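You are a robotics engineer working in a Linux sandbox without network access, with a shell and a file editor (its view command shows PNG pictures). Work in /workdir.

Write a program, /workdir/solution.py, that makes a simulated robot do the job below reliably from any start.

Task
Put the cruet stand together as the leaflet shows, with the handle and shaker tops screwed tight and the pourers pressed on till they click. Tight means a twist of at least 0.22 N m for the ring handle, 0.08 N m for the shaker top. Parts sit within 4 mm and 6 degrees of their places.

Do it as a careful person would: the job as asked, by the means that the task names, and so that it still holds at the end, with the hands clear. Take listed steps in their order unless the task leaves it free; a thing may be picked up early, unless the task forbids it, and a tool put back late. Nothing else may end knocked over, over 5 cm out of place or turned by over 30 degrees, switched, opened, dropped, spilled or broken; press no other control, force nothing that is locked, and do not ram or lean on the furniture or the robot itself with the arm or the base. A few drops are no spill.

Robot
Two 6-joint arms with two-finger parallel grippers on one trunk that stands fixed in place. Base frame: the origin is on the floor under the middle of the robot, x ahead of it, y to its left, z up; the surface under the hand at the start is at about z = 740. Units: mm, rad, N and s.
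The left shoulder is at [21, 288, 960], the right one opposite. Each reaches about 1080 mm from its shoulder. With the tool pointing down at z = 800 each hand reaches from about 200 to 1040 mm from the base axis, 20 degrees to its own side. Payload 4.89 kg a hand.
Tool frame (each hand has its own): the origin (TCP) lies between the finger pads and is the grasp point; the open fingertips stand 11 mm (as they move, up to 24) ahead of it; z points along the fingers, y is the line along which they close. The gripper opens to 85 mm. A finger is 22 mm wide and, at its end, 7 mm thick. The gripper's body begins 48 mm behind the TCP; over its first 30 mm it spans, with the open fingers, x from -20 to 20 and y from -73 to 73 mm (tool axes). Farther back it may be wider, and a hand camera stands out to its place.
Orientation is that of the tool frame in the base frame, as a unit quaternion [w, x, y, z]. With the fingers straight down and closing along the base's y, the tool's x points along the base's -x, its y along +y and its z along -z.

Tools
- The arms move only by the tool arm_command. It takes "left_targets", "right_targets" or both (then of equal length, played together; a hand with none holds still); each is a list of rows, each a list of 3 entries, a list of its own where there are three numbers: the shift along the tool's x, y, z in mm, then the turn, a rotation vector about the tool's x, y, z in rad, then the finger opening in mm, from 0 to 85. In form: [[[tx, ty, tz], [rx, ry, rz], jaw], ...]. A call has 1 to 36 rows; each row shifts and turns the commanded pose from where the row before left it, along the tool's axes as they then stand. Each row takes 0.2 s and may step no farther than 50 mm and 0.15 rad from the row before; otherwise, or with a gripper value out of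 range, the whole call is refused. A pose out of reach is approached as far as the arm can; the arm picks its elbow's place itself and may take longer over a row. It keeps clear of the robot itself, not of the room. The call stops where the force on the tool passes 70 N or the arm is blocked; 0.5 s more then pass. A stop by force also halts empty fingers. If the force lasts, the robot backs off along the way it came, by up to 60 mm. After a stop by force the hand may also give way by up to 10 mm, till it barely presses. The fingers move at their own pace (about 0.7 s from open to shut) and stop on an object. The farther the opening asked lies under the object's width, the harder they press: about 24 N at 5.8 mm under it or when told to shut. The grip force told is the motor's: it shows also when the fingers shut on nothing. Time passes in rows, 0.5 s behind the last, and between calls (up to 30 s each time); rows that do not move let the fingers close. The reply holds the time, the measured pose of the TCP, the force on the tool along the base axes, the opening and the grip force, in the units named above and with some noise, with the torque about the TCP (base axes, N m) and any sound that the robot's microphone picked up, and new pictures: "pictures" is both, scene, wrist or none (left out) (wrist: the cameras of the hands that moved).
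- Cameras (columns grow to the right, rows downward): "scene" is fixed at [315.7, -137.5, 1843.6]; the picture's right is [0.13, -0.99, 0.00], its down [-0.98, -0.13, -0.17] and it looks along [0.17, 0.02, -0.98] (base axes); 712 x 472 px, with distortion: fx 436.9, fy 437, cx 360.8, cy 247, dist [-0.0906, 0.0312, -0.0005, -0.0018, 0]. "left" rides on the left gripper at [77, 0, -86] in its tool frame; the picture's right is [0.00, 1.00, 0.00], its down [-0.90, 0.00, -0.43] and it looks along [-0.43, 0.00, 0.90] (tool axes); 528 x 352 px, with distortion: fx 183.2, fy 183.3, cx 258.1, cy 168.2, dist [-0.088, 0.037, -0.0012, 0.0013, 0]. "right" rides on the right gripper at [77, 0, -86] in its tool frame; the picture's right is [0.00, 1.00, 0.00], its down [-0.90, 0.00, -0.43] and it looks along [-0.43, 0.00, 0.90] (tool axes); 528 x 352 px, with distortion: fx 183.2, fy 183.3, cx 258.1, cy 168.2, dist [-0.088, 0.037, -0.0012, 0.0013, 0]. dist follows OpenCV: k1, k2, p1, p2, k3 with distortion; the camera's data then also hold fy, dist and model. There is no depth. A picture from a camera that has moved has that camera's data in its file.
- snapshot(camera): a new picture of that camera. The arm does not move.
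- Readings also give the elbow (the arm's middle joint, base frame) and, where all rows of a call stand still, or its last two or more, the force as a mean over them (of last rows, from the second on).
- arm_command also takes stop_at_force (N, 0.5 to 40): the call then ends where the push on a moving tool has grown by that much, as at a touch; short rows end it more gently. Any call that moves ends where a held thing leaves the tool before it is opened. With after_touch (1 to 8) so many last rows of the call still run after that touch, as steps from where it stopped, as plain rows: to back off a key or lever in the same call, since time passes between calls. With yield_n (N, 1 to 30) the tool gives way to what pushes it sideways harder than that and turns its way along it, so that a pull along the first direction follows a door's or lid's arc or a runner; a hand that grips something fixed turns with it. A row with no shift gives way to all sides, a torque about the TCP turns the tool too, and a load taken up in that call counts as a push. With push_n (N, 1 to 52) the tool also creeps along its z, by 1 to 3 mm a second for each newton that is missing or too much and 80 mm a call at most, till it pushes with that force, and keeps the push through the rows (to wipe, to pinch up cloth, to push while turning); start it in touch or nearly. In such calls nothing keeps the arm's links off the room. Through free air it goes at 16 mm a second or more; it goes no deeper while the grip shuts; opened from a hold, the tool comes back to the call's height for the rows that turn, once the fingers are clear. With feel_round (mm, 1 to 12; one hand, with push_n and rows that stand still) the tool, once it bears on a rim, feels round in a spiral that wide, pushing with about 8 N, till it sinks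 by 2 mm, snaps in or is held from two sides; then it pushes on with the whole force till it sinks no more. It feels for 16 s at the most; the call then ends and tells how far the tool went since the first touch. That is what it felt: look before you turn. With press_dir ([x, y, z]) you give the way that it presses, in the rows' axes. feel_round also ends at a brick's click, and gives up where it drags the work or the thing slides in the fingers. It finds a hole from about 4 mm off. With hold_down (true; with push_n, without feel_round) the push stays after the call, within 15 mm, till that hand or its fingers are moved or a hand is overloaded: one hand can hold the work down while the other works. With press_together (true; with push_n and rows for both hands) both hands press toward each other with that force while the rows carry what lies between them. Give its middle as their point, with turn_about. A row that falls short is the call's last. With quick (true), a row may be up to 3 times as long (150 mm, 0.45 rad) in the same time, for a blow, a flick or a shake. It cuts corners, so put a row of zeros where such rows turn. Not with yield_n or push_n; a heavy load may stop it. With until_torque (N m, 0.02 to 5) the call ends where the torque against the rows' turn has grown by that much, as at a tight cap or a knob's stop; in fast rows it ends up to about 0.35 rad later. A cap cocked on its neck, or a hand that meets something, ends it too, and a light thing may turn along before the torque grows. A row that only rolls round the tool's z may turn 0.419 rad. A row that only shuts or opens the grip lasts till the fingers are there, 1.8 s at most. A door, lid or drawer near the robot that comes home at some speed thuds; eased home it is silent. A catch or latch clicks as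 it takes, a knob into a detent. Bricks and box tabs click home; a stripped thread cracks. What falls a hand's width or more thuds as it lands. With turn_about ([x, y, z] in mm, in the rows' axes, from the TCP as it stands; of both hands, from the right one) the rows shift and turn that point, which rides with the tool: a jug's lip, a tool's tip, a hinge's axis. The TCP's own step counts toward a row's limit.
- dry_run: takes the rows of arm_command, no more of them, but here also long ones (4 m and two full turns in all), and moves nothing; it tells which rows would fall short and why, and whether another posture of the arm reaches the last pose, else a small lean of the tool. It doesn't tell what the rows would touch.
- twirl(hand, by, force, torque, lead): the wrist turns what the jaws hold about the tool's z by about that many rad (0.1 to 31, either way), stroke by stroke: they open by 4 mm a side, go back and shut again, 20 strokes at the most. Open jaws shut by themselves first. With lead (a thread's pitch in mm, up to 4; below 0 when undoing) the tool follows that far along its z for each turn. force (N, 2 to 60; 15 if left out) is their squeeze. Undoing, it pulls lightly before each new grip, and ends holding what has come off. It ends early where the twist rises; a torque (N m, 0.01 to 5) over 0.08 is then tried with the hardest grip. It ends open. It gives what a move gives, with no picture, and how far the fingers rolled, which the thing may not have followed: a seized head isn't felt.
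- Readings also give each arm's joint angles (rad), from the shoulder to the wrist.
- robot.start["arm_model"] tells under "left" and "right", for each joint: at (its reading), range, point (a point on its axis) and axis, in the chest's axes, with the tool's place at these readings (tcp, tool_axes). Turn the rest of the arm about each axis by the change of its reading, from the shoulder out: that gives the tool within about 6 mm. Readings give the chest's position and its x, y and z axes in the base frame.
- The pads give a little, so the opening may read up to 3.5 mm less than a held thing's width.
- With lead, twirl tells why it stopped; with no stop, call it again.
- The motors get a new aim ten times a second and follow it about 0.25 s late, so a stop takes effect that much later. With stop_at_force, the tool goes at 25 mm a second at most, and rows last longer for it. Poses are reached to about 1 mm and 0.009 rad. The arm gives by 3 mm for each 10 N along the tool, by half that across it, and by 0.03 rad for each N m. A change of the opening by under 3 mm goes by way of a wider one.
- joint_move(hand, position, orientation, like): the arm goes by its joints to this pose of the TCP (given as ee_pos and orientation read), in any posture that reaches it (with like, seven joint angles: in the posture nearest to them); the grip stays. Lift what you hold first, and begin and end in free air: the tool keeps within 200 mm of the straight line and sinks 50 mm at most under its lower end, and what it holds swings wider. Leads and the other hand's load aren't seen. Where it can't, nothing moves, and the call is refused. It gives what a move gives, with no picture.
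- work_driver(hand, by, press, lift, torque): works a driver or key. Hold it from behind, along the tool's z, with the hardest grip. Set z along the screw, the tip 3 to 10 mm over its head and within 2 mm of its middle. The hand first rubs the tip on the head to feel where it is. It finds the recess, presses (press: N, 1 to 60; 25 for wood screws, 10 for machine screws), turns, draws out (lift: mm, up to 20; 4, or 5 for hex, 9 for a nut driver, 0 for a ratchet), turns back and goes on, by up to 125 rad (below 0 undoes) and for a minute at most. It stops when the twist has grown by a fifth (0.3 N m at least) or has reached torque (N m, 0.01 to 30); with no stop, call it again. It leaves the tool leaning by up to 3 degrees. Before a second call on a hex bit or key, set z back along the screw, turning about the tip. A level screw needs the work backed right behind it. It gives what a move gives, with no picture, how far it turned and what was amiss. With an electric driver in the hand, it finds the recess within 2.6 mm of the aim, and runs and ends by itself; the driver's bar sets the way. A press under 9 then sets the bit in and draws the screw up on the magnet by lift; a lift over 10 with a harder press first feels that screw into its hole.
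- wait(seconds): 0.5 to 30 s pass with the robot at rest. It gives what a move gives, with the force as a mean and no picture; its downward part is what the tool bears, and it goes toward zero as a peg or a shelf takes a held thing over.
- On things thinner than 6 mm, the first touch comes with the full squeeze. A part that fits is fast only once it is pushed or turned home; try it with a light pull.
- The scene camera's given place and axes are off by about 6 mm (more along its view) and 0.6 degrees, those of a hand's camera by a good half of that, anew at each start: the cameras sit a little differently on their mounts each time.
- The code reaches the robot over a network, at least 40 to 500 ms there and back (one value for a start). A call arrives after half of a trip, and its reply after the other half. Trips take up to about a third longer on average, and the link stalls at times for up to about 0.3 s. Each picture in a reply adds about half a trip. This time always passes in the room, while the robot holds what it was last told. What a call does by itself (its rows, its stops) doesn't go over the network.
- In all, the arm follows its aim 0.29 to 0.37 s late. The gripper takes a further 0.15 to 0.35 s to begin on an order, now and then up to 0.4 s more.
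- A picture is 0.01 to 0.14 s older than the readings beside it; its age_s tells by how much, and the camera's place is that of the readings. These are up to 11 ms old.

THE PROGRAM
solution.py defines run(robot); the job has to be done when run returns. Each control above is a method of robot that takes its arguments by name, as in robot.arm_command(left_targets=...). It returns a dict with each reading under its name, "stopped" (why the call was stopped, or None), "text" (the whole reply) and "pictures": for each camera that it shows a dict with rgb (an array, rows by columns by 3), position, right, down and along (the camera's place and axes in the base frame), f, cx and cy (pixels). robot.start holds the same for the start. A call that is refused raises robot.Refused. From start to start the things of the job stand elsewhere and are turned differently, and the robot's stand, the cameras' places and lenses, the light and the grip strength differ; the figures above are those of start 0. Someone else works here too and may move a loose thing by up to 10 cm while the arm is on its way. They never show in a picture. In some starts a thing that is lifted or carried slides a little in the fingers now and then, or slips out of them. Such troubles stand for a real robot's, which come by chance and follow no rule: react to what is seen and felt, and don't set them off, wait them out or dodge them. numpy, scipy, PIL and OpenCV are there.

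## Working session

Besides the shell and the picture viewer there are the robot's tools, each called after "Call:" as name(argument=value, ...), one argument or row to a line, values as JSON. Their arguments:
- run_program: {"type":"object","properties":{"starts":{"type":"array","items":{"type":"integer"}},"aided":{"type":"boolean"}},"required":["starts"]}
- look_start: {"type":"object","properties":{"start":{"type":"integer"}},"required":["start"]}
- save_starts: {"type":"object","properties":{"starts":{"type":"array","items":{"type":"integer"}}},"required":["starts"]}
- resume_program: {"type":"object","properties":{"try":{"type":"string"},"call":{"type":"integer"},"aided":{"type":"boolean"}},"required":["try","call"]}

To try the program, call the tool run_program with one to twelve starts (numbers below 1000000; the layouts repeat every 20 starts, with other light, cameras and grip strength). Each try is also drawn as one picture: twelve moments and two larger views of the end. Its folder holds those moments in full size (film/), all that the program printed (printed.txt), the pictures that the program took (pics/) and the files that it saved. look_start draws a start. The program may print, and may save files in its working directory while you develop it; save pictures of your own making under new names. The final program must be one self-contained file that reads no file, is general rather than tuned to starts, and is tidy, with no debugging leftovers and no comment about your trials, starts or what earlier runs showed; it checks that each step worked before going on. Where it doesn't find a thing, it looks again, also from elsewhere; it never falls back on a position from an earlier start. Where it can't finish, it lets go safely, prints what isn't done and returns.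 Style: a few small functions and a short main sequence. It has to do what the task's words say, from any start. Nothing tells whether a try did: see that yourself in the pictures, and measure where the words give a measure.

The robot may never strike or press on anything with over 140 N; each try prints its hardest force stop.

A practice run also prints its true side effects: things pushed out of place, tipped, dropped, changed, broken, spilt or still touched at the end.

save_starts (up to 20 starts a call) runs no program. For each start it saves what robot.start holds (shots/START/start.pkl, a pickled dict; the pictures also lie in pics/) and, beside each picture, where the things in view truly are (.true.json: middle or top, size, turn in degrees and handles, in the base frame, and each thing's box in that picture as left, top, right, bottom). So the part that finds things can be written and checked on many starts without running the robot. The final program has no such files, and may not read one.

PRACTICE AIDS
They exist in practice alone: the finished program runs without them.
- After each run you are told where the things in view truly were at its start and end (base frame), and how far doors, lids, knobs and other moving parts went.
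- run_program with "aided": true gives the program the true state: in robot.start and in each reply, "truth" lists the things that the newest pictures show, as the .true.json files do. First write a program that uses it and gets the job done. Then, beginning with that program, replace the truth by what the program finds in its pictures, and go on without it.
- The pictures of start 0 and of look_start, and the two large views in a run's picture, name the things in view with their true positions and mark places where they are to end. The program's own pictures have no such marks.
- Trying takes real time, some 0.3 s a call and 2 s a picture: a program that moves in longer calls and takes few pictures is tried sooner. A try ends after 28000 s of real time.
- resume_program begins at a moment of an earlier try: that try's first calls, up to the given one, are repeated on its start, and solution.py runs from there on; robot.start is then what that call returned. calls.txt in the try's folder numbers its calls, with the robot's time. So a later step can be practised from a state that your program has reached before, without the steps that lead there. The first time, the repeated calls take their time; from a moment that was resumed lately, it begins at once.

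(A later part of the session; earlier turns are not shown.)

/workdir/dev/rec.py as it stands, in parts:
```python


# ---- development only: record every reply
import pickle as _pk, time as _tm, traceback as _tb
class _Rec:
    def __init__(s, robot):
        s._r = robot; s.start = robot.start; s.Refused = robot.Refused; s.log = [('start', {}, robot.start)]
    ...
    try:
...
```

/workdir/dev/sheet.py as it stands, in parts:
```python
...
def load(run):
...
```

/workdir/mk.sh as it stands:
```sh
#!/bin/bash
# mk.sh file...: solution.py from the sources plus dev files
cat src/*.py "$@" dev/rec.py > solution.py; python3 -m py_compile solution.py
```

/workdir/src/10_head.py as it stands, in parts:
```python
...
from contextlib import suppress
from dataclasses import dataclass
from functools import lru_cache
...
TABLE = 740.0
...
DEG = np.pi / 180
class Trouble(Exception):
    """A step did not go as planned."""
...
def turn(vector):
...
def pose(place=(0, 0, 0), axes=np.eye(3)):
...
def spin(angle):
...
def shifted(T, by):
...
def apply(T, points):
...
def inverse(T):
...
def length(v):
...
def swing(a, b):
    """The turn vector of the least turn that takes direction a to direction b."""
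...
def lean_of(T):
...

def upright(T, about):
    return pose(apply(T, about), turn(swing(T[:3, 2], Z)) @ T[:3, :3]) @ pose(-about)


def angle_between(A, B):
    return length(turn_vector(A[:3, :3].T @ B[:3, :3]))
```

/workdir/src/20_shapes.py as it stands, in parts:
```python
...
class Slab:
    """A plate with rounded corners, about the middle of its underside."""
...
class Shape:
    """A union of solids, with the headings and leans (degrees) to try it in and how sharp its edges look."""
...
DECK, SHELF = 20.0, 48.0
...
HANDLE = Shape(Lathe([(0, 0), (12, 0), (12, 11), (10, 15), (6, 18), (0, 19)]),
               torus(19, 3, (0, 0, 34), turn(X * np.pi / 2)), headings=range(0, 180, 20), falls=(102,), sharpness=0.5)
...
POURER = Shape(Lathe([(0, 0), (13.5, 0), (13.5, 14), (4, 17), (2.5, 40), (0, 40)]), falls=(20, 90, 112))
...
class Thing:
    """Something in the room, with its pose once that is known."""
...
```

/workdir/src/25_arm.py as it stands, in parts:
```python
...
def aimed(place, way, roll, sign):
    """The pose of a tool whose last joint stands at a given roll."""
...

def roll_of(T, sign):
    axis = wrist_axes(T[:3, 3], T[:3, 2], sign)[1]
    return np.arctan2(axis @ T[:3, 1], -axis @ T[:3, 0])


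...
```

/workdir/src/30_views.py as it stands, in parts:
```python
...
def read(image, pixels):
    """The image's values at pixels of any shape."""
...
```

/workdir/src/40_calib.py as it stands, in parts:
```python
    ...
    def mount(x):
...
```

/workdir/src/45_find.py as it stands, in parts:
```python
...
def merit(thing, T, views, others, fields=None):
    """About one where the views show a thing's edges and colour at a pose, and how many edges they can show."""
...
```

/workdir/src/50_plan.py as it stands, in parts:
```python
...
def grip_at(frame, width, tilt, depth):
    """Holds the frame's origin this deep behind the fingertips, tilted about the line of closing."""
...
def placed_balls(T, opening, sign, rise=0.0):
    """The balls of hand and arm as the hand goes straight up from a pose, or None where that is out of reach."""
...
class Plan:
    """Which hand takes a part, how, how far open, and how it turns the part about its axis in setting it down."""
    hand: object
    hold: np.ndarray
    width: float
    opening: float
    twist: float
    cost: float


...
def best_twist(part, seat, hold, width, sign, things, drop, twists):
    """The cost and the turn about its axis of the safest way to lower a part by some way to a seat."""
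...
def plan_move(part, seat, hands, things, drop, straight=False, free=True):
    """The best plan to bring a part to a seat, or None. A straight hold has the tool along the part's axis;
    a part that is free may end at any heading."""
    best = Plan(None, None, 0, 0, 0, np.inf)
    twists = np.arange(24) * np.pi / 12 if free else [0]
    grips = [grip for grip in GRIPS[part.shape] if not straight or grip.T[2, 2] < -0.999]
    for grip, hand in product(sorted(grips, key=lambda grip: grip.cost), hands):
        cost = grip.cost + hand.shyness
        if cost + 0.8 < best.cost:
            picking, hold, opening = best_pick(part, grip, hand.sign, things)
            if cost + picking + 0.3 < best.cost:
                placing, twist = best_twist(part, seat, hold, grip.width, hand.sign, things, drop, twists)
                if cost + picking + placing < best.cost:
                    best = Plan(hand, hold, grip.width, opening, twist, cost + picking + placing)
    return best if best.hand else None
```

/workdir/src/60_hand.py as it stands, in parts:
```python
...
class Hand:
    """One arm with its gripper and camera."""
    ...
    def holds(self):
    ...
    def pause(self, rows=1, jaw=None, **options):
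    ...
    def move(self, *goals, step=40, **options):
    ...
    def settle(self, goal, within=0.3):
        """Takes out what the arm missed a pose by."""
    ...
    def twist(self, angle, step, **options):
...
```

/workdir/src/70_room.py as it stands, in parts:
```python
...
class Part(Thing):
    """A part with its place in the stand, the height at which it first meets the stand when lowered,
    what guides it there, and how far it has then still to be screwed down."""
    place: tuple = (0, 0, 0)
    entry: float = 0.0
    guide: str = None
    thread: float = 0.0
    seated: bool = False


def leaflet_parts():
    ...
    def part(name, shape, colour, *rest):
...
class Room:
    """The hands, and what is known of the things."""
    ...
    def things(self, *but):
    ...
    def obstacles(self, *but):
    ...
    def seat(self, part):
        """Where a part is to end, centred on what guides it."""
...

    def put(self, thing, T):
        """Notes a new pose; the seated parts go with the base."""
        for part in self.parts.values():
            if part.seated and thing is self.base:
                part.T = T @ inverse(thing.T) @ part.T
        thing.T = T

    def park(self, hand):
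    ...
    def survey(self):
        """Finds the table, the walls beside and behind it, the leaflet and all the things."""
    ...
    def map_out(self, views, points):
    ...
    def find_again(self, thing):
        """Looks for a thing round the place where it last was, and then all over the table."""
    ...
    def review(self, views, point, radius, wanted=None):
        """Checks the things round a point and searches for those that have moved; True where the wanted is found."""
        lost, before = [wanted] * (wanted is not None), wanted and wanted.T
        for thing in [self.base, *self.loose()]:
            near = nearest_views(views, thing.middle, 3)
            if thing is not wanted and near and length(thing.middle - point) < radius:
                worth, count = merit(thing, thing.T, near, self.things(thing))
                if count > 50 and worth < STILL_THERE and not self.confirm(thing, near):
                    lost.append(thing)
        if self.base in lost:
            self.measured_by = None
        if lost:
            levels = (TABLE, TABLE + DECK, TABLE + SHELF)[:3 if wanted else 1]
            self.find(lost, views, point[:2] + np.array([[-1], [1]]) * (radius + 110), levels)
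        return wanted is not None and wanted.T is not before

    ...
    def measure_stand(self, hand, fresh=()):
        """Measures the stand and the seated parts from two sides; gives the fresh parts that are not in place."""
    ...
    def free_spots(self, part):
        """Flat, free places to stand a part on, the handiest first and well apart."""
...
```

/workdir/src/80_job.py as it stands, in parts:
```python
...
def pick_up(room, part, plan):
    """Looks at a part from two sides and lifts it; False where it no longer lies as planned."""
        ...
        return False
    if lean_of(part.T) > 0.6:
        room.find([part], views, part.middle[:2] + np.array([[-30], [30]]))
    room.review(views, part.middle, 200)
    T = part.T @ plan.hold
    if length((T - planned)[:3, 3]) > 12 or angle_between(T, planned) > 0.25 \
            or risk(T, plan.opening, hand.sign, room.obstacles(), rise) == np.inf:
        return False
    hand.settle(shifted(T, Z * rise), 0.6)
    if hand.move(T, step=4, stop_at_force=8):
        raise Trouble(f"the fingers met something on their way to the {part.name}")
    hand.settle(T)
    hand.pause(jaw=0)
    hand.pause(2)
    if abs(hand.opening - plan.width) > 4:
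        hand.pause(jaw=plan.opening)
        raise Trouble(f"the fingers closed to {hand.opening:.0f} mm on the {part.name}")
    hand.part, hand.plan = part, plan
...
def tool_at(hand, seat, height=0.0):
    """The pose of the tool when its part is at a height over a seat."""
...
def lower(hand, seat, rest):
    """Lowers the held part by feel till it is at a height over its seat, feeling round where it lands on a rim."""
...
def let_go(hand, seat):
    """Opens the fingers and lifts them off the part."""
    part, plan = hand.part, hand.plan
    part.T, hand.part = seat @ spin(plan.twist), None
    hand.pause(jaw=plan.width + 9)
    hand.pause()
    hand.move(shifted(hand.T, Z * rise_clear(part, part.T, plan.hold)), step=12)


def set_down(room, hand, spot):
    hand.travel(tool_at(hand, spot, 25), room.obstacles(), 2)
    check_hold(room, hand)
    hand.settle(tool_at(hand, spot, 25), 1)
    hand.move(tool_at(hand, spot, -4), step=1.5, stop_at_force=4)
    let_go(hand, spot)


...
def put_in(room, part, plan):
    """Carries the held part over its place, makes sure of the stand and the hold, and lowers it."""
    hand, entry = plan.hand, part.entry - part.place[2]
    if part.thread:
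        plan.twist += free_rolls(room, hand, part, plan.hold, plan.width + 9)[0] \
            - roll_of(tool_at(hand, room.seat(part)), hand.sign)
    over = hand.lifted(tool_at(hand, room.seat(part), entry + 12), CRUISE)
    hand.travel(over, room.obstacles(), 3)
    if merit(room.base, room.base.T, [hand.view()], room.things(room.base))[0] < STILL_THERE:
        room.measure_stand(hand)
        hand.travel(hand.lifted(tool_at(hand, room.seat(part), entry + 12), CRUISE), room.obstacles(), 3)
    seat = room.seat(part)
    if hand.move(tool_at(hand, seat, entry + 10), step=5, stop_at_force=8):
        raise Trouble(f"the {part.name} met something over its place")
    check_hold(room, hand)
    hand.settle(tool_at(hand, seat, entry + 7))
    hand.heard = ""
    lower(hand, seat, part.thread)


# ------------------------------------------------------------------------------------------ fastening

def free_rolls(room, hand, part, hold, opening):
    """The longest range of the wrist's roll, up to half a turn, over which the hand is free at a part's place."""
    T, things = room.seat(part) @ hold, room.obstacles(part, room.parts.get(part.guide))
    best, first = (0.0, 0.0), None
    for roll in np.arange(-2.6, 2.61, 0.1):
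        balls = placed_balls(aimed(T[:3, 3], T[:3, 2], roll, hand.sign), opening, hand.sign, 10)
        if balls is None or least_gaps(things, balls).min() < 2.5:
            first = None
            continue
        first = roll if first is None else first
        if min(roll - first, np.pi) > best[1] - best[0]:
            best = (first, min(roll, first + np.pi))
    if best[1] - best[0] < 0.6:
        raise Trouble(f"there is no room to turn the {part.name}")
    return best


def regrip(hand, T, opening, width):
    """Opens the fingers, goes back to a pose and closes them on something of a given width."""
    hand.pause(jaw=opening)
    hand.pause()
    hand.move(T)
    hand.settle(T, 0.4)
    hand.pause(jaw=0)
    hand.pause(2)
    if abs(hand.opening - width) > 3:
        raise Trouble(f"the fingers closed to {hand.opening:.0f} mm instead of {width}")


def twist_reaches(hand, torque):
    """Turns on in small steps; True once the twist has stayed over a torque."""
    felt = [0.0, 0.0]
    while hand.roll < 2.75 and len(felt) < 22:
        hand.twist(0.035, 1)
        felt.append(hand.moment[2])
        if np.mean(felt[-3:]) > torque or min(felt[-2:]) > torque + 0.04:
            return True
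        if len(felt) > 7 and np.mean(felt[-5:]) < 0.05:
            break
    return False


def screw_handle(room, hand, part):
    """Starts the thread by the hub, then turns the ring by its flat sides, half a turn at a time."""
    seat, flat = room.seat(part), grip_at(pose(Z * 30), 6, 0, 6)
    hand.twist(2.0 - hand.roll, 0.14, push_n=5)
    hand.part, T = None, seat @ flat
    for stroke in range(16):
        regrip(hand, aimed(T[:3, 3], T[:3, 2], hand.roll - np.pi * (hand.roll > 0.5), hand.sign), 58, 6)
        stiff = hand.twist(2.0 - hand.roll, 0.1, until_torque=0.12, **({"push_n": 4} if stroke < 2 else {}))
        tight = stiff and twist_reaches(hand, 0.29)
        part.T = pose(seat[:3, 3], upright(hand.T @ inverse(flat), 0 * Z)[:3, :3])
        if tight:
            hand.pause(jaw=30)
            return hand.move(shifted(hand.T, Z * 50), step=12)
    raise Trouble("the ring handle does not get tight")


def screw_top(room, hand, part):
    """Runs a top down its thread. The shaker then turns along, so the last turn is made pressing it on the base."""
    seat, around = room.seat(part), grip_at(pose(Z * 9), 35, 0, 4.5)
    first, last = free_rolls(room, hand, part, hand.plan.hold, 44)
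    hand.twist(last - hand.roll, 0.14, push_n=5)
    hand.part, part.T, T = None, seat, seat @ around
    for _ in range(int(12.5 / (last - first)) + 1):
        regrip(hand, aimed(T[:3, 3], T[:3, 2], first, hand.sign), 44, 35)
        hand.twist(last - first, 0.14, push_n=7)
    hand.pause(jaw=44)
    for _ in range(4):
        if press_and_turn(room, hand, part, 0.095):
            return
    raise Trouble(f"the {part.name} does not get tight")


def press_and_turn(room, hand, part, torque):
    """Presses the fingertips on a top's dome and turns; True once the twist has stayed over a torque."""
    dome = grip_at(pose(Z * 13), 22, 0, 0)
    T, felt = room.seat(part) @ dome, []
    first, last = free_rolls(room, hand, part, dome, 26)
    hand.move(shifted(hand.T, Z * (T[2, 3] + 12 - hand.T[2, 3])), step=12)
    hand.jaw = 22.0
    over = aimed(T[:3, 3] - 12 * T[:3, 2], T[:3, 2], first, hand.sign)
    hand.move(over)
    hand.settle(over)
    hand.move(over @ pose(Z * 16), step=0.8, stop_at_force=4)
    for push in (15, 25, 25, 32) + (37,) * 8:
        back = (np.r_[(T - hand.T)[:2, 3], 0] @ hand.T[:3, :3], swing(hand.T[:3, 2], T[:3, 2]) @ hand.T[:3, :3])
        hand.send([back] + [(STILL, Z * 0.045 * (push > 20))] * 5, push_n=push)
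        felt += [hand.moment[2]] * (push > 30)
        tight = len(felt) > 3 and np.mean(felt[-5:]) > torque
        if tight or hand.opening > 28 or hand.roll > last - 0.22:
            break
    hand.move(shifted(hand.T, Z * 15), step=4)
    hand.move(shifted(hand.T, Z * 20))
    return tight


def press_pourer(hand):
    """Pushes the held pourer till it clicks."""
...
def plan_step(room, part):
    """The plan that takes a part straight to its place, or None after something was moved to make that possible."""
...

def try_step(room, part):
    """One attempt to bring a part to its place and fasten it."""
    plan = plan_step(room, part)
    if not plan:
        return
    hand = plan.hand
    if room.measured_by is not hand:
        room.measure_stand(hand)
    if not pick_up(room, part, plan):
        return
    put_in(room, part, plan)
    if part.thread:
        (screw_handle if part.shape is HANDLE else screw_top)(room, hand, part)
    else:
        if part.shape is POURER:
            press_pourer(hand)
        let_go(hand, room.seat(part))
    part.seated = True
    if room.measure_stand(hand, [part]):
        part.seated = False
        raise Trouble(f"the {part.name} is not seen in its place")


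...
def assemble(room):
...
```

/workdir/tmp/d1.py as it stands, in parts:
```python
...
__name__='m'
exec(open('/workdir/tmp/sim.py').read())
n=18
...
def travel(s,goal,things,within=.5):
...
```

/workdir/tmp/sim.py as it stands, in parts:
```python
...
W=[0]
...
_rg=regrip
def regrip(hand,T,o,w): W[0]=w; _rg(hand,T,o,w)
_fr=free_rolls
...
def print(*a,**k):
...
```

```bash
cd /workdir; python3 - <<'E'
import re
def sub(f,a,b):
    s=open(f).read(); assert s.count(a)==1,(f,a,s.count(a)); open(f,'w').write(s.replace(a,b))
f='src/80_job.py'
sub(f,"""        plan.twist += free_rolls(room, hand, part, plan.hold, plan.width + 9)[0] \\
            - roll_of(tool_at(hand, room.seat(part)), hand.sign)
""","""        first, last = free_rolls(room, hand, part, plan.hold, plan.width + 9)
        plan.twist += roll_of(tool_at(hand, room.seat(part)), hand.sign) - first
""")
sub(f,"""    lower(hand, seat, part.thread)
""","""    lower(hand, seat, part.thread)
    if part.thread:
        hand.twist(last - hand.roll, 0.14, push_n=5)
    if part.shape is POURER:
        press_pourer(hand)
    let_go(hand, seat)
""")
sub(f,"""    part.T, hand.part = seat @ spin(plan.twist), None
""","""    part.T, hand.part = standing(hand.T @ inverse(plan.hold), seat[:3, 3]), None
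""")
s=open(f).read()
a=s.index('def screw_handle'); b=s.index('def press_and_turn')
s=s[:a]+'''def screw_handle(room, hand, part):
    """Turns the ring by its flat sides, half a turn at a time, till it is tight."""
    flat = grip_at(pose(Z * 30), 6, 0, 6)
    for stroke in range(16):
        T = part.T @ flat
        regrip(room, hand, rolled(T, (roll_of(T, hand.sign) + 2.2) % np.pi - 2.2, hand.sign), 58, 6)
        stiff = hand.twist(2.0 - hand.roll, 0.1, until_torque=0.12, **({"push_n": 4} if stroke < 2 else {}))
        tight = stiff and twist_reaches(hand, 0.29)
        part.T = standing(hand.T @ inverse(flat), part.T[:3, 3])
        if tight:
            hand.pause(jaw=30)
            return hand.move(shifted(hand.T, Z * 50), step=12)
    raise Trouble("the ring handle does not get tight")


def screw_top(room, hand, part):
    """Runs a top down its thread. The shaker then turns along, so the last turn is made pressing it on the base."""
    around = grip_at(pose(Z * 9), 35, 0, 4.5)
    first, last = free_rolls(room, hand, part, around, 44)
    for _ in range(int(12.5 / (last - first)) + 1):
        regrip(room, hand, rolled(room.seat(part) @ around, first, hand.sign), 44, 35)
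        hand.twist(last - first, 0.14, push_n=7)
    hand.pause(jaw=44)
    for _ in range(4):
        if press_and_turn(room, hand, part, 0.095):
            return
    raise Trouble(f"the {part.name} does not get tight")


'''+s[b:]
a=s.index('def regrip'); b=s.index('def twist_reaches')
s=s[:a]+'''def regrip(room, hand, T, opening, width):
    """Opens the fingers, goes to a pose and closes them on something of a given width."""
    hand.pause(jaw=opening)
    hand.pause()
    if length((T - hand.T)[:3, 3]) > 10:
        hand.travel(shifted(T, Z * 35), room.obstacles())
        if hand.move(T, step=4, stop_at_force=8):
            raise Trouble("the fingers met something on their way down")
    hand.move(T)
    hand.settle(T, 0.4)
    hand.pause(jaw=0)
    hand.pause(2)
    if abs(hand.opening - width) > 3:
        raise Trouble(f"the fingers closed to {hand.opening:.0f} mm instead of {width}")


'''+s[b:]
a=s.index('def try_step')
s=s[:a]+'''def bring(room, part):
    """One attempt to bring a part to its place."""
    plan = plan_step(room, part)
    if plan and room.measured_by is not plan.hand:
        room.measure_stand(plan.hand)
    if plan and pick_up(room, part, plan):
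        put_in(room, part, plan)
        part.seated = True
        if not part.thread and room.measure_stand(plan.hand, [part]) and part.shape is not POURER:
            part.seated = False
            raise Trouble(f"the {part.name} is not seen in its place")


def fasten(room, part):
    hand = room.active
    if room.measured_by is not hand:
        room.measure_stand(hand)
    (screw_handle if part.shape is HANDLE else screw_top)(room, hand, part)
    room.measure_stand(hand)


def free_hand(room):
    """Sets down what the hand holds, or opens it and lifts it; gives the part that it has lost, if any."""
    hand = room.active
    hand.pause()
    if hand.holds():
        hand.move(shifted(hand.T, Z * 20), step=5)
        for spot in islice(room.free_spots(hand.part), 12):
            cost, hand.plan.twist = best_twist(hand.part, spot, hand.plan.hold, hand.plan.width, hand.sign,
                                               room.obstacles(), 40, np.arange(24) * np.pi / 12)
            if cost < np.inf:
                return set_down(room, hand, spot)
        raise Trouble(f"there is no place to set the {hand.part.name} down")
    lost, hand.part = hand.part, None
    if lost:
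        lost.T = pose([*hand.T[:2, 3], TABLE])
    hand.pause(jaw=min(85, hand.opening + 9))
    hand.move(shifted(hand.T, Z * 30), step=8)
    return lost


def recover(room, part):
    """Frees the hand after trouble and finds the part again."""
    part, room.measured_by = free_hand(room) or part, None
    if not part.seated:
        room.find_again(part)
        part.seated = not part.thread and part.shape is not POURER and room.in_place(part)


def do_step(room, part):
    """Brings a part to its place and fastens it, trying again after trouble."""
    troubled = False
    for _ in range(12):
        try:
            if troubled:
                recover(room, part)
            troubled = False
            if not part.seated:
                bring(room, part)
            if part.seated and part.thread:
                fasten(room, part)
            if part.seated:
                return print(f"The {part.name} is in place.")
        except Trouble as trouble:
            print(f"Trouble: {trouble}.")
            troubled = True
    raise Trouble(f"the {part.name} could not be put in place")


def run(robot):
    room = Room(robot)
    to_do = list(room.parts.values())
    try:
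        room.survey()
        while to_do:
            do_step(room, to_do[0])
            to_do.pop(0)
    except (Trouble, robot.Refused) as trouble:
        print(f"Giving up: {trouble}. Not done:", ", ".join(part.name for part in to_do))
        with suppress(Trouble, robot.Refused):
            free_hand(room)
    with suppress(Trouble):
        room.park(room.active)
'''
s=s.replace("over = aimed(T[:3, 3] - 12 * T[:3, 2], T[:3, 2], first, hand.sign)","over = rolled(shifted(T, Z * 12), first, hand.sign)")
s=s.replace("placed_balls(aimed(T[:3, 3], T[:3, 2], roll, hand.sign), opening","placed_balls(rolled(T, roll, hand.sign), opening")
s=s.replace("""    hand.settle(shifted(T, Z * rise), 0.6)
""","""    part.tried.append(plan)
    hand.settle(shifted(T, Z * rise), 0.6)
""")
s=s.replace("""    hand.move(tool_at(hand, spot, -4), step=1.5, stop_at_force=4)
""","""    hand.move(tool_at(hand, spot, -4), step=1.5, stop_at_force=4)
    hand.part.tried.clear()
""")
open(f,'w').write(s)
sub('src/10_head.py','''



def upright(T, about):
    return pose(apply(T, about), turn(swing(T[:3, 2], Z)) @ T[:3, :3]) @ pose(-about)
''','''

def upright(T, about):
    return pose(apply(T, about), turn(swing(T[:3, 2], Z)) @ T[:3, :3]) @ pose(-about)


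def standing(T, place):
    """The upright pose at a place with the heading of T."""
    return pose(place, upright(T, 0 * Z)[:3, :3])
''')
sub('src/10_head.py','import dataclass','import dataclass, field')
sub('src/25_arm.py','''def roll_of(''','''def rolled(T, roll, sign):
    return aimed(T[:3, 3], T[:3, 2], roll, sign)


def roll_of(''')
f='src/70_room.py'
sub(f,"""    seated: bool = False
""","""    seated: bool = False
    tried: list = field(default_factory=list)
""")
sub(f,"""    def put(self""","""    def in_place(self, part):
        return length((part.T - self.seat(part))[:3, 3]) < 3 and lean_of(part.T) < 0.06

    def put(self""")
sub(f,"levels = (TABLE, TABLE + DECK, TABLE + SHELF)[:3 if wanted else 1]","levels = TABLE + np.unique([0, DECK, SHELF, wanted.place[2]] if isinstance(wanted, Part) else [0])")
f='src/50_plan.py'
sub(f,"""    hand: object
    hold""","""    hand: object
    grip: Grip
    hold""")
sub(f,"Plan(None, None, 0, 0, 0, np.inf)","Plan(None, None, None, 0, 0, 0, np.inf)")
sub(f,"Plan(hand, hold,","Plan(hand, grip, hold,")
sub(f,"cost = grip.cost + hand.shyness","cost = grip.cost + hand.shyness + sum(0.3 * (old.hand is hand) + 0.3 * (old.grip is grip) for old in part.tried)")
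sub('tmp/sim.py',"def regrip(hand,T,o,w): W[0]=w; _rg(hand,T,o,w)","def regrip(room,hand,T,o,w): W[0]=w; _rg(room,hand,T,o,w)\ndef assemble(room):\n    for p in room.parts.values(): do_step(room,p)")
E
grep -n "field" src/*.py | grep -v "fields\|\.field" | head -20; cat tmp/par.sh; timeout 560 tmp/par.sh tmp/sim.py 18,3 14,0 2>&1 | cut -c1-1500
```

```text
src/10_head.py:8:from dataclasses import dataclass, field
src/30_views.py:34:def edge_field(lab):
src/30_views.py:37:    field = np.dstack([(dx * dx - dy * dy).sum(2), 2 * (dx * dy).sum(2)]) / (0.035 * lab[..., :1] + 1.5) ** 2
src/30_views.py:38:    return field / (1 + length(field))[..., None]
src/30_views.py:96:        """What the edge field holds on a full-strength edge that runs through each point."""
src/45_find.py:39:        for view, field in zip(views, soft):
src/45_find.py:41:            values = read(field, view.project(points + shifts[:, None])) * view.edge_code(points, across)
src/45_find.py:52:        edge += list((read(field, view.project(points)) * view.edge_code(points, across)).sum(1))
src/70_room.py:14:    tried: list = field(default_factory=list)
#!/bin/bash
# par.sh script a b : two runs side by side
export OMP_NUM_THREADS=1 OPENBLAS_NUM_THREADS=1
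python3 $1 $2 ${@:4} > tmp/oa.txt 2>&1 & python3 $1 $3 ${@:4} > tmp/ob.txt 2>&1; wait; cat tmp/oa.txt tmp/ob.txt

== start 18
  left coaster: l tilt 0 w53/69 cost 2.5;  right coaster: l tilt 0 w53/69 cost 3.0;  gallery: l tilt 0 w34/50 cost 1.3;  stem: l tilt 12 w18/34 cost 1.7;Standing the ring handle on a free spot.
  ring handle: l tilt 66 w44/53 cost 4.0;  ring handle: l tilt 0 w24/40 cost 2.1; range 180  pot: r tilt 25 w42/58 cost 2.6;  liner: l tilt 12 w33/49 cost 2.0;  lid: r tilt 12 w14/30 cost 2.6;  salt shaker: l tilt 0 w34/50 cost 2.2;  pepper shaker: l tilt 0 w34/50 cost 2.0;  salt top: l tilt 0 w35/51 cost 2.3; range 180 range 180 range 180  pepper top: r tilt 0 w35/51 cost 3.0; range 132 range 132 range 132  green cruet: r tilt 25 w46/62 cost 3.7;  red cruet: r tilt 25 w46/62 cost 2.8;  green pourer: l tilt 0 w27/43 cost 2.1;  red pourer: r tilt 12 w27/43 cost 2.5;
 485 calls 98 pics 846.2 s; cpu 100

== start 3
Standing the left coaster on a free spot.
  left coaster: l tilt 0 w53/69 cost 2.2;  left coaster: l tilt 0 w53/69 cost 1.8;  right coaster: l tilt 8 w53/69 cost 2.1;  gallery: l tilt 0 w34/50 cost 0.8;  stem: l tilt 0 w18/34 cost 0.8;  ring handle: l tilt 0 w24/40 cost 2.1; range 180  pot: l tilt 25 w42/58 cost 1.9;  liner: l tilt 0 w33/49 cost 1.5;  lid: l tilt 0 w14/30 cost 1.8;  salt shaker: l tilt 0 w34/50 cost 1.3;  pepper shaker: r tilt 0 w34/50 cost 1.4;  salt top: l tilt 0 w35/51 cost 2.0; range 63 range 63 range 69 range 69 range 69 range 69Trouble: the salt top does not get tight.
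 range 63 range 69 range 69 range 69 range 69Trouble: the salt top does not get tight.
 range 63 range 69 range 69 range 69 range 69Trouble: the salt top does not get tight.
 range 63 range 69 range 69 range 69 range 69Trouble: the salt top does not get tight.
 range 63 range 69 range 69 range 69 range 69Trouble: the salt top does not get tight.
 range 63 range 69 range 69 range 69 range 69Trouble: the salt top does not get tight.
 range 63 range 69 range 69 range 69 range 69Trouble: the salt top does not get tight.
 range 63 range 69 range 69 range 69 range 69Trouble: the salt top does not get tight.
 range 63 range 69 range 69 range 69 range 69Trouble: the salt top does not get tight.
 range 63 range 69 range 69 range 69 range 69Trouble: the salt top does not get tight.
 range 63 range 69 range 69 range 69 range 69Trouble: the salt top does not get tight.
 range 63 range 69 range 69 range 69 range 69Trouble: the salt top does not get tight.
GAVE UP the salt top could not be put in place

 1769 calls 83 pics 1936.4 s; cpu 78

== start 14
  left coaster: l tilt 0 w53/69 cost 2.1;Standing the right coaster on a free spot.
  right coaster: l tilt 0 w53/69 cost 2.2;  right coaster: l tilt 0 w53/69 cost 2.0;  gallery: l tilt 0 w34/50 cost 1.1;  stem: l tilt 0 w18/34 cost 1.1;Standing the ring handle on a free spot.
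  ring handle: l tilt 25 w24/33 cost 4.8;  ring handle: l tilt 0 w24/40 cost 1.8; range 180  pot: l tilt 25 w42/58 cost 2.1;  liner: r tilt 45 w33/49 cost 2.9;  lid: l tilt 0 w14/30 cost 1.6;  salt shaker: l tilt 0 w34/50 cost 1.5;  pepper shaker: l tilt 0 w34/50 cost 1.4;  salt top: l tilt 0 w35/51 cost 2.3; range 180 range 180 range 180  pepper top: l tilt 0 w35/51 cost 2.3; range 132 range 132 range 132  green cruet: l tilt 12 w46/62 cost 1.6;  red cruet: r tilt 25 w46/62 cost 2.5;Standing the green pourer on a free spot.
  green pourer: r tilt 60 w27/43 cost 4.0;  green pourer: l tilt 0 w27/43 cost 1.8;  red pourer: l tilt 0 w27/43 cost 2.0;
 498 calls 96 pics 846.4000000000001 s; cpu 86

== start 0
  left coaster: r tilt 0 w53/69 cost 2.3;  right coaster: l tilt 0 w53/69 cost 2.4;  gallery: l tilt 0 w34/50 cost 1.3;  stem: l tilt 0 w18/34 cost 1.4;  ring handle: l tilt 0 w24/40 cost 3.0; range 180  pot: r tilt 25 w42/58 cost 1.9;  liner: r tilt 0 w33/49 cost 1.6;  lid: r tilt 12 w14/30 cost 1.8;  salt shaker: r tilt 0 w34/50 cost 1.7;Standing the pepper shaker on a free spot.
  pepper shaker: l tilt 45 w34/50 cost 4.0;  pepper shaker: l tilt 0 w34/50 cost 1.3;  salt top: r tilt 0 w35/51 cost 2.2; range 180 range 180 range 180  pepper top: r tilt 0 w35/51 cost 1.8; range 132 range 132 range 138  green cruet: r tilt 25 w46/62 cost 2.4;  red cruet: r tilt 12 w46/62 cost 1.8;  green pourer: r tilt 0 w27/43 cost 2.3;  red pourer: r tilt 0 w27/43 cost 1.7;
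 468 calls 92 pics 791.8000000000001 s; cpu 81
```

```bash
cd /workdir; python3 - <<'E'
def sub(f,a,b):
    s=open(f).read(); assert s.count(a)==1,(f,a,s.count(a)); open(f,'w').write(s.replace(a,b))
sub('src/10_head.py','import dataclass, field','import dataclass')
sub('src/70_room.py','tried: list = field(default_factory=list)','tried: tuple = ()')
f='src/80_job.py'
sub(f,'part.tried.append(plan)','part.tried += (plan,)')
sub(f,'hand.part.tried.clear()','hand.part.tried = ()')
sub(f,'Z * 0.045 * (push > 20))] * 5','Z * min(0.045, (last - first) / 50) * (push > 20))] * 5')
E
cat > dev/dbg.py <<'E'


# ---- development only: trace to debug.txt and keep the room's state at each step
import builtins as _bi, time as _tm
DUMP = {'states': {}, 'fits': []}
_dbg = open('debug.txt', 'w')
def _n(): return len(REC.log) - 1
def note(*a):
    _bi.print('[%d %.0fs]' % (_n(), REC.log[-1][2].get('time', 0)), *a, file=_dbg); _dbg.flush()
def print(*a):
    note(*a)
    if 'is in place' not in str(a[0]): _bi.print('[%d]' % _n(), *a)
def _f(v, d=1): return np.round(np.array(v, float), d).tolist()
def _all(room): return (room.base, *room.boards, *room.parts.values())
def _state(room):
    return dict(T=[None if t.T is None else t.T.tolist() for t in _all(room)], seated=[p.seated for p in room.parts.values()],
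                hands=[(h.mount.tolist(), np.array(h.gain).tolist(), h.jaw) for h in room.hands], area=room.area.tolist(),
                leaflet=(room.leaflet.T.tolist(), float(room.leaflet.shape.half[0] * 2)),
                active=room.active.side, measured=room.measured_by and room.measured_by.side)
def _load(room, st):
    for t, T in zip(_all(room), st['T']): t.T = None if T is None else np.array(T)
    for p, s in zip(room.parts.values(), st['seated']): p.seated = s
    for h, (m, g, j) in zip(room.hands, st['hands']): h.mount, h.gain, h.jaw = np.array(m), np.array(g), j
    side = {h.side: h for h in room.hands}
    room.active, room.measured_by = side[st['active']], side.get(st['measured'])
    room.walls = [Thing("trunk", Shape(Slab((380, 380, 1600), 150)), T=np.eye(4))]
    g = globals(); a, b = g['find_leaflet'], g['find_table']
    g['find_leaflet'] = lambda p: Thing("leaflet", Shape(Slab((st['leaflet'][1], 320, 120), 1, (0, 145, -118))), T=np.array(st['leaflet'][0]))
    g['find_table'] = lambda v: np.array(st['area']); room.find = lambda *a: True
    room.map_out([], None); del room.find
    g['find_leaflet'], g['find_table'] = a, b
def _truth(thing):
    for _, _, r in REC.log[::-1][:12]:
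        ts = [t for t in r.get('truth') or [] if 'centre' in t] if not isinstance(r.get('truth'), dict) else r['truth'].get('things', [])
        ts = [t for t in ts if length(np.array(t['centre']) - thing.middle) < 12]
        if ts:
            t = min(ts, key=lambda t: length(np.array(t['centre']) - thing.middle))
            return 'err %s (%s)' % (_f(thing.middle - t['centre']), t['name'])
    return ''
def _wrap(owner, name, before=None, after=None):
    old = owner[name] if isinstance(owner, dict) else getattr(owner, name)
    def new(*a, **k):
        if before: before(*a, **k)
        t0 = _tm.process_time(); r = old(*a, **k)
        if after: after(r, *a, **k)
        if _tm.process_time() - t0 > 20 and name not in ('bring', 'fasten', 'survey'): note(name, 'cpu %.0f' % (_tm.process_time() - t0))
        return r
    owner.__setitem__(name, new) if isinstance(owner, dict) else setattr(owner, name, new)
_G = globals()
def _snap(room, part):
    DUMP['states'][_n()] = dict(_state(room), at=part.name); note('--', part.name, 'seated' * part.seated)
_wrap(_G, 'bring', _snap); _wrap(_G, 'fasten', _snap)
def _plan(room, part, p):
    note('pick', part.name, _f(part.middle), 'lean %.0f' % (lean_of(part.T) / DEG), p.hand.side, 'tilt %.0f w%d/%d cost %.1f' % (np.degrees(np.arccos(min(1, -p.hold[2, 2]))), p.width, p.opening, p.cost))
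_wrap(_G, 'pick_up', _plan, lambda r, room, part, p: note('  picked', r, 'opening', p.hand.opening))
def _conf(r, room, thing, views):
    note('  confirm', thing.name, r, _f(thing.middle), 'lean %.1f' % (lean_of(thing.T) / DEG), 'merit', [_f(merit(thing, thing.T, [v], room.things(thing)), 2) for v in views], _truth(thing))
    DUMP['fits'].append((_n(), thing.name, thing.T))
_wrap(Room, 'confirm', None, _conf)
_wrap(Room, 'find', None, lambda r, room, wanted, *a: note('  find', r, [(t.name, None if t.T is None else (_f(t.middle, 0), round(lean_of(t.T) / DEG))) for t in wanted]))
def _ms(r, room, hand, fresh=()):
    for p in fresh: note('  stand', p.name, 'off', _f(apply(inverse(room.base.T), p.T[:3, 3]) - p.place), 'amiss' * (p in r), _truth(p))
_wrap(Room, 'measure_stand', None, _ms)
_wrap(_G, 'lower', None, lambda r, hand, seat, rest: note('  lowered', _f((hand.T - tool_at(hand, seat, rest))[:3, 3]), 'F', _f(hand.force)))
_wrap(_G, 'check_hold', None, lambda r, room, hand: DUMP['fits'].append((_n(), 'held ' + hand.part.name, hand.T @ inverse(hand.plan.hold))))
_wrap(_G, 'twist_reaches', None, lambda r, hand, t: note('  twist', r, _f(hand.moment, 2)))
_wrap(_G, 'press_and_turn', None, lambda r, *a: note('  press_and_turn', r, [x[2][a[1].side + '_moment'][2] for x in REC.log[-10:-2]]))
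_wrap(_G, 'free_rolls', None, lambda r, *a: note('  rolls', _f(r)))
if 'STATE' in _G:
    Room.survey = lambda room: _load(room, STATE)
    _ds = do_step
    def do_step(room, part):
        if not part.seated or part.name == STATE['at']: _ds(room, part)
    _hi = Hand.__init__
    def _init(s, robot, side):
        robot.start['pictures'].setdefault(side, dict(position=[0, 0, 0], right=X, down=Y, along=Z)); _hi(s, robot, side)
    Hand.__init__ = _init
E
cat > dev/res.py <<'E'
# res.py RUN CALL: writes tmp/state.py for resuming (lists the moments without CALL)
import sys, pickle
S=pickle.load(open(f'/workdir/runs/{sys.argv[1]}/dump.pkl','rb'))['states']
if len(sys.argv)<3: print({k:v['at'] for k,v in S.items()})
else: open('/workdir/tmp/state.py','w').write('\nSTATE = '+repr(S[int(sys.argv[2])])+'\n')
E
./mk.sh dev/dbg.py; python3 - <<'E'
import pickle
L=pickle.load(open('/workdir/runs/017_start0/log.pkl','rb'))
for x in L[:40]:
    r=x[2] if isinstance(x,tuple) else x
    if r.get('truth'): print(type(r['truth']), str(r['truth'])[:600]); break
print(r.keys())
E
```

```text
<class 'list'> [{'name': 'marble cruet base', 'centre': [609.0, -6.0, 816.0], 'size': [206.0, 126.0, 153.0], 'yaw': -90.0, 'tilt': 0, 'foot_top_z': [740.0, 893.0]}, {'name': 'ring gallery', 'centre': [607.0, -6.0, 793.0], 'size': [202.0, 107.0, 10.0], 'yaw': -91.0, 'tilt': 0, 'foot_top_z': [788.0, 798.0]}, {'name': 'wooden stem', 'centre': [634.0, -6.0, 840.0], 'size': [18.0, 18.0, 85.0], 'yaw': 47.0, 'tilt': 0, 'foot_top_z': [798.0, 883.0]}, {'name': 'green oil cruet', 'centre': [891.0, -266.0, 791.0], 'size': [46.0, 46.0, 102.0], 'yaw': -26.0, 'tilt': 0, 'foot_top_z': [740.0, 842.0]}, {'name': 'cork coaste
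dict_keys(['stopped', 'text', 'time', 'left_ee_pos', 'left_orientation', 'left_force', 'left_moment', 'left_opening', 'left_finger_force', 'left_joint angles', 'left_elbow', 'right_ee_pos', 'right_orientation', 'right_force', 'right_moment', 'right_opening', 'right_finger_force', 'right_joint angles', 'right_elbow', "right joints allow a turn about the tool's z of", 'chest position', 'chest axes', 'stopped in row 1 (right hand)', 'truth', 'pictures', 'arm_model'])
```

Call:
run_program(
  starts=[0,2,14],
  aided=true,
)

```text
start 0: the program crashed; ended at 304 s after 127 calls; force stops 0; side effects: none; picture: runs/018_start0/film.png
truly, at the start (base frame, mm): marble cruet base middle [609.0, -6.0, 816.0], turned -90.0 degrees; ring gallery middle [603.0, 288.0, 754.0], turned 177.0 degrees; wooden stem middle [771.0, 168.0, 791.0], turned -90.0 degrees; cork coaster middle [483.0, 10.0, 744.0], turned 8.0 degrees; green oil cruet middle [891.0, -266.0, 791.0], turned -26.0 degrees; cork coaster middle [492.0, 157.0, 744.0], turned 7.0 degrees; red vinegar cruet middle [577.0, -169.0, 800.0], turned -162.0 degrees; white salt shaker middle [848.0, -380.0, 775.0], turned -67.0 degrees; black pepper shaker middle [748.0, -89.0, 757.0], turned -179.0 degrees; yellow mustard pot middle [430.0, -390.0, 767.0], turned -39.0 degrees; blue pot liner middle [473.0, -143.0, 772.0], turned -89.0 degrees; yellow pot lid middle [679.0, -156.0, 763.0], turned -118.0 degrees; ring handle middle [780.0, -23.0, 768.0], turned 148.0 degrees; green pourer middle [710.0, -76.0, 760.0], turned -115.0 degrees; red pourer middle [566.0, -408.0, 760.0], turned 43.0 degrees; shaker top middle [531.0, -249.0, 756.0], turned -18.0 degrees
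truly, at the end (base frame, mm): marble cruet base middle [609.0, -6.0, 816.0], turned -90.0 degrees; ring gallery middle [602.0, 288.0, 754.0], turned 176.0 degrees; wooden stem middle [771.0, 168.0, 791.0], turned -90.0 degrees; cork coaster middle [634.0, -59.0, 765.0], turned -22.0 degrees; green oil cruet middle [891.0, -266.0, 791.0], turned -26.0 degrees; cork coaster middle [634.0, 46.0, 764.0], turned -36.0 degrees; red vinegar cruet middle [577.0, -169.0, 800.0], turned -162.0 degrees; white salt shaker middle [848.0, -380.0, 775.0], turned -67.0 degrees; black pepper shaker middle [748.0, -89.0, 757.0], turned -179.0 degrees; yellow mustard pot middle [430.0, -390.0, 767.0], turned -39.0 degrees; blue pot liner middle [473.0, -143.0, 772.0], turned -89.0 degrees; yellow pot lid middle [679.0, -156.0, 763.0], turned -118.0 degrees; ring handle middle [780.0, -23.0, 768.0], turned 148.0 degrees; green pourer middle [710.0, -76.0, 760.0], turned -115.0 degrees; red pourer middle [566.0, -408.0, 760.0], turned 43.0 degrees; shaker top middle [531.0, -249.0, 756.0], turned -18.0 degrees
[64] The left coaster has slid in the fingers.
[93] The right coaster has slid in the fingers.
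[118] Trouble: the left hand was stopped: stopped in row 3 (left hand): the held thing left the tool; the commanded pose is now the measured one.
[127] real 342 s, cpu 110 s, 128 calls
Traceback (most recent call last):
  File "solution.py", line 1705, in run
    _run(rec)
    ~~~~^^^^^
  File "solution.py", line 1604, in run
    do_step(room, to_do[0])
    ~~~~~~~^^^^^^^^^^^^^^^^
  File "solution.py", line 1587, in do_step
    bring(room, part)
    ~~~~~^^^^^^^^^^^^
  File "solution.py", line 1654, in new
    if before: before(*a, **k)
               ~~~~~~^^^^^^^^^
  File "solution.py", line 1662, in _snap
    DUMP['states'][_n()] = dict(_state(room), at=part.name); note('--', part.name, 'seated' * part.seated)
                                                                                   ~~~~~~~~~^~~~~~~~~~~~~
TypeError: can't multiply sequence by non-int of type 'numpy.bool'

start 2: the program ran to its end; ended at 1977 s after 903 calls; force stops 0; side effects: none; picture: runs/018_start2/film.png
truly, at the start (base frame, mm): marble cruet base middle [586.0, 50.0, 816.0], turned -90.0 degrees; ring gallery middle [576.0, 423.0, 753.0], turned -141.0 degrees; wooden stem middle [722.0, 214.0, 791.0], turned -91.0 degrees; cork coaster middle [420.0, 54.0, 744.0], turned 128.0 degrees; green oil cruet middle [539.0, -303.0, 800.0], turned 3.0 degrees; cork coaster middle [636.0, 228.0, 753.0], turned -102.0 degrees; red vinegar cruet middle [644.0, -234.0, 800.0], turned -180.0 degrees; white salt shaker middle [723.0, -65.0, 778.0], turned 156.0 degrees; black pepper shaker middle [387.0, -127.0, 775.0], turned -85.0 degrees; yellow mustard pot middle [374.0, -37.0, 767.0], turned -155.0 degrees; blue pot liner middle [712.0, -23.0, 772.0],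 turned -175.0 degrees; yellow pot lid middle [737.0, 69.0, 754.0], turned -29.0 degrees; ring handle middle [403.0, 214.0, 768.0], turned 36.0 degrees; green pourer middle [428.0, -266.0, 760.0], turned -133.0 degrees; red pourer middle [561.0, -162.0, 769.0], turned 95.0 degrees; shaker top middle [888.0, -279.0, 747.0], turned -34.0 degrees
truly, at the end (base frame, mm): marble cruet base middle [594.0, 50.0, 816.0], turned -90.0 degrees; ring gallery middle [592.0, 50.0, 793.0], turned -90.0 degrees; wooden stem middle [619.0, 50.0, 840.0], turned -107.0 degrees; cork coaster middle [618.0, -2.0, 764.0], turned 129.0 degrees; green oil cruet middle [619.0, 102.0, 820.0], turned -147.0 degrees; cork coaster middle [619.0, 102.0, 764.0], turned -147.0 degrees; red vinegar cruet middle [617.0, -2.0, 820.0], turned 135.0 degrees; white salt shaker middle [567.0, 116.0, 795.0], turned 132.0 degrees; black pepper shaker middle [568.0, -17.0, 795.0], turned -106.0 degrees; yellow mustard pot middle [564.0, 49.0, 787.0], turned -127.0 degrees; blue pot liner middle [563.0, 49.0, 797.0], turned -172.0 degrees; yellow pot lid middle [563.0, 50.0, 835.0], turned -29.0 degrees; ring handle middle [619.0, 50.0, 911.0], turned 106.0 degrees; green pourer middle [619.0, 102.0, 881.0], turned -58.0 degrees; red pourer middle [617.0, -2.0, 881.0], turned 155.0 degrees; shaker top middle [567.0, 116.0, 830.0], turned 144.0 degrees
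[112] The gallery is not where it was seen; looking for it.
[215] Trouble: the left hand was stopped: stopped in row 2 (left hand): it sank and bears again, or is held from two sides; the commanded pose is now the measured one.
[395] Standing the salt shaker on a free spot.
[534] The pepper shaker has slid in the fingers.
[572] The salt top has slid in the fingers.
[690] The pepper top has slid in the fingers.
[903] real 1779 s, cpu 254 s, 904 calls

start 14: the program crashed; ended at 296 s after 111 calls; force stops 0; side effects: none; picture: runs/018_start14/film.png
truly, at the start (base frame, mm): marble cruet base middle [647.0, 191.0, 816.0], turned -92.0 degrees; ring gallery middle [588.0, 521.0, 754.0], turned 148.0 degrees; wooden stem middle [737.0, 377.0, 791.0], turned -88.0 degrees; cork coaster middle [481.0, 276.0, 744.0], turned -39.0 degrees; green oil cruet middle [450.0, -31.0, 791.0], turned 72.0 degrees; cork coaster middle [788.0, 468.0, 750.0], turned 131.0 degrees; red vinegar cruet middle [713.0, -236.0, 791.0], turned 139.0 degrees; white salt shaker middle [620.0, -114.0, 784.0], turned -23.0 degrees; black pepper shaker middle [762.0, 231.0, 775.0], turned 120.0 degrees; yellow mustard pot middle [781.0, -82.0, 776.0], turned 23.0 degrees; blue pot liner middle [926.0, -86.0, 772.0], turned 101.0 degrees; yellow pot lid middle [438.0, 64.0, 754.0], turned -174.0 degrees; ring handle middle [757.0, 320.0, 768.0], turned 39.0 degrees; green pourer middle [703.0, -194.0, 750.0], turned -149.0 degrees; red pourer middle [548.0, 151.0, 760.0], turned -163.0 degrees; shaker top middle [754.0, 123.0, 747.0], turned -2.0 degrees
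truly, at the end (base frame, mm): marble cruet base middle [647.0, 191.0, 816.0], turned -92.0 degrees; ring gallery middle [588.0, 521.0, 754.0], turned 148.0 degrees; wooden stem middle [737.0, 377.0, 791.0], turned -88.0 degrees; cork coaster middle [674.0, 243.0, 764.0], turned -86.0 degrees; green oil cruet middle [450.0, -31.0, 791.0], turned 72.0 degrees; cork coaster middle [788.0, 468.0, 750.0], turned 131.0 degrees; red vinegar cruet middle [713.0, -236.0, 791.0], turned 139.0 degrees; white salt shaker middle [620.0, -114.0, 784.0], turned -23.0 degrees; black pepper shaker middle [762.0, 231.0, 775.0], turned 120.0 degrees; yellow mustard pot middle [781.0, -82.0, 776.0], turned 23.0 degrees; blue pot liner middle [926.0, -86.0, 772.0], turned 101.0 degrees; yellow pot lid middle [438.0, 64.0, 754.0], turned -174.0 degrees; ring handle middle [757.0, 320.0, 768.0], turned 39.0 degrees; green pourer middle [703.0, -194.0, 750.0], turned -149.0 degrees; red pourer middle [548.0, 151.0, 760.0], turned -163.0 degrees; shaker top middle [754.0, 123.0, 747.0], turned -2.0 degrees
[75] Trouble: no hand can get at the right coaster.
[111] real 341 s, cpu 115 s, 112 calls
Traceback (most recent call last):
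  File "solution.py", line 1705, in run
    _run(rec)
    ~~~~^^^^^
  File "solution.py", line 1604, in run
    do_step(room, to_do[0])
    ~~~~~~~^^^^^^^^^^^^^^^^
  File "solution.py", line 1587, in do_step
    bring(room, part)
    ~~~~~^^^^^^^^^^^^
  File "solution.py", line 1654, in new
    if before: before(*a, **k)
               ~~~~~~^^^^^^^^^
  File "solution.py", line 1662, in _snap
    DUMP['states'][_n()] = dict(_state(room), at=part.name); note('--', part.name, 'seated' * part.seated)
                                                                                   ~~~~~~~~~^~~~~~~~~~~~~
TypeError: can't multiply sequence by non-int of type 'numpy.bool'
```

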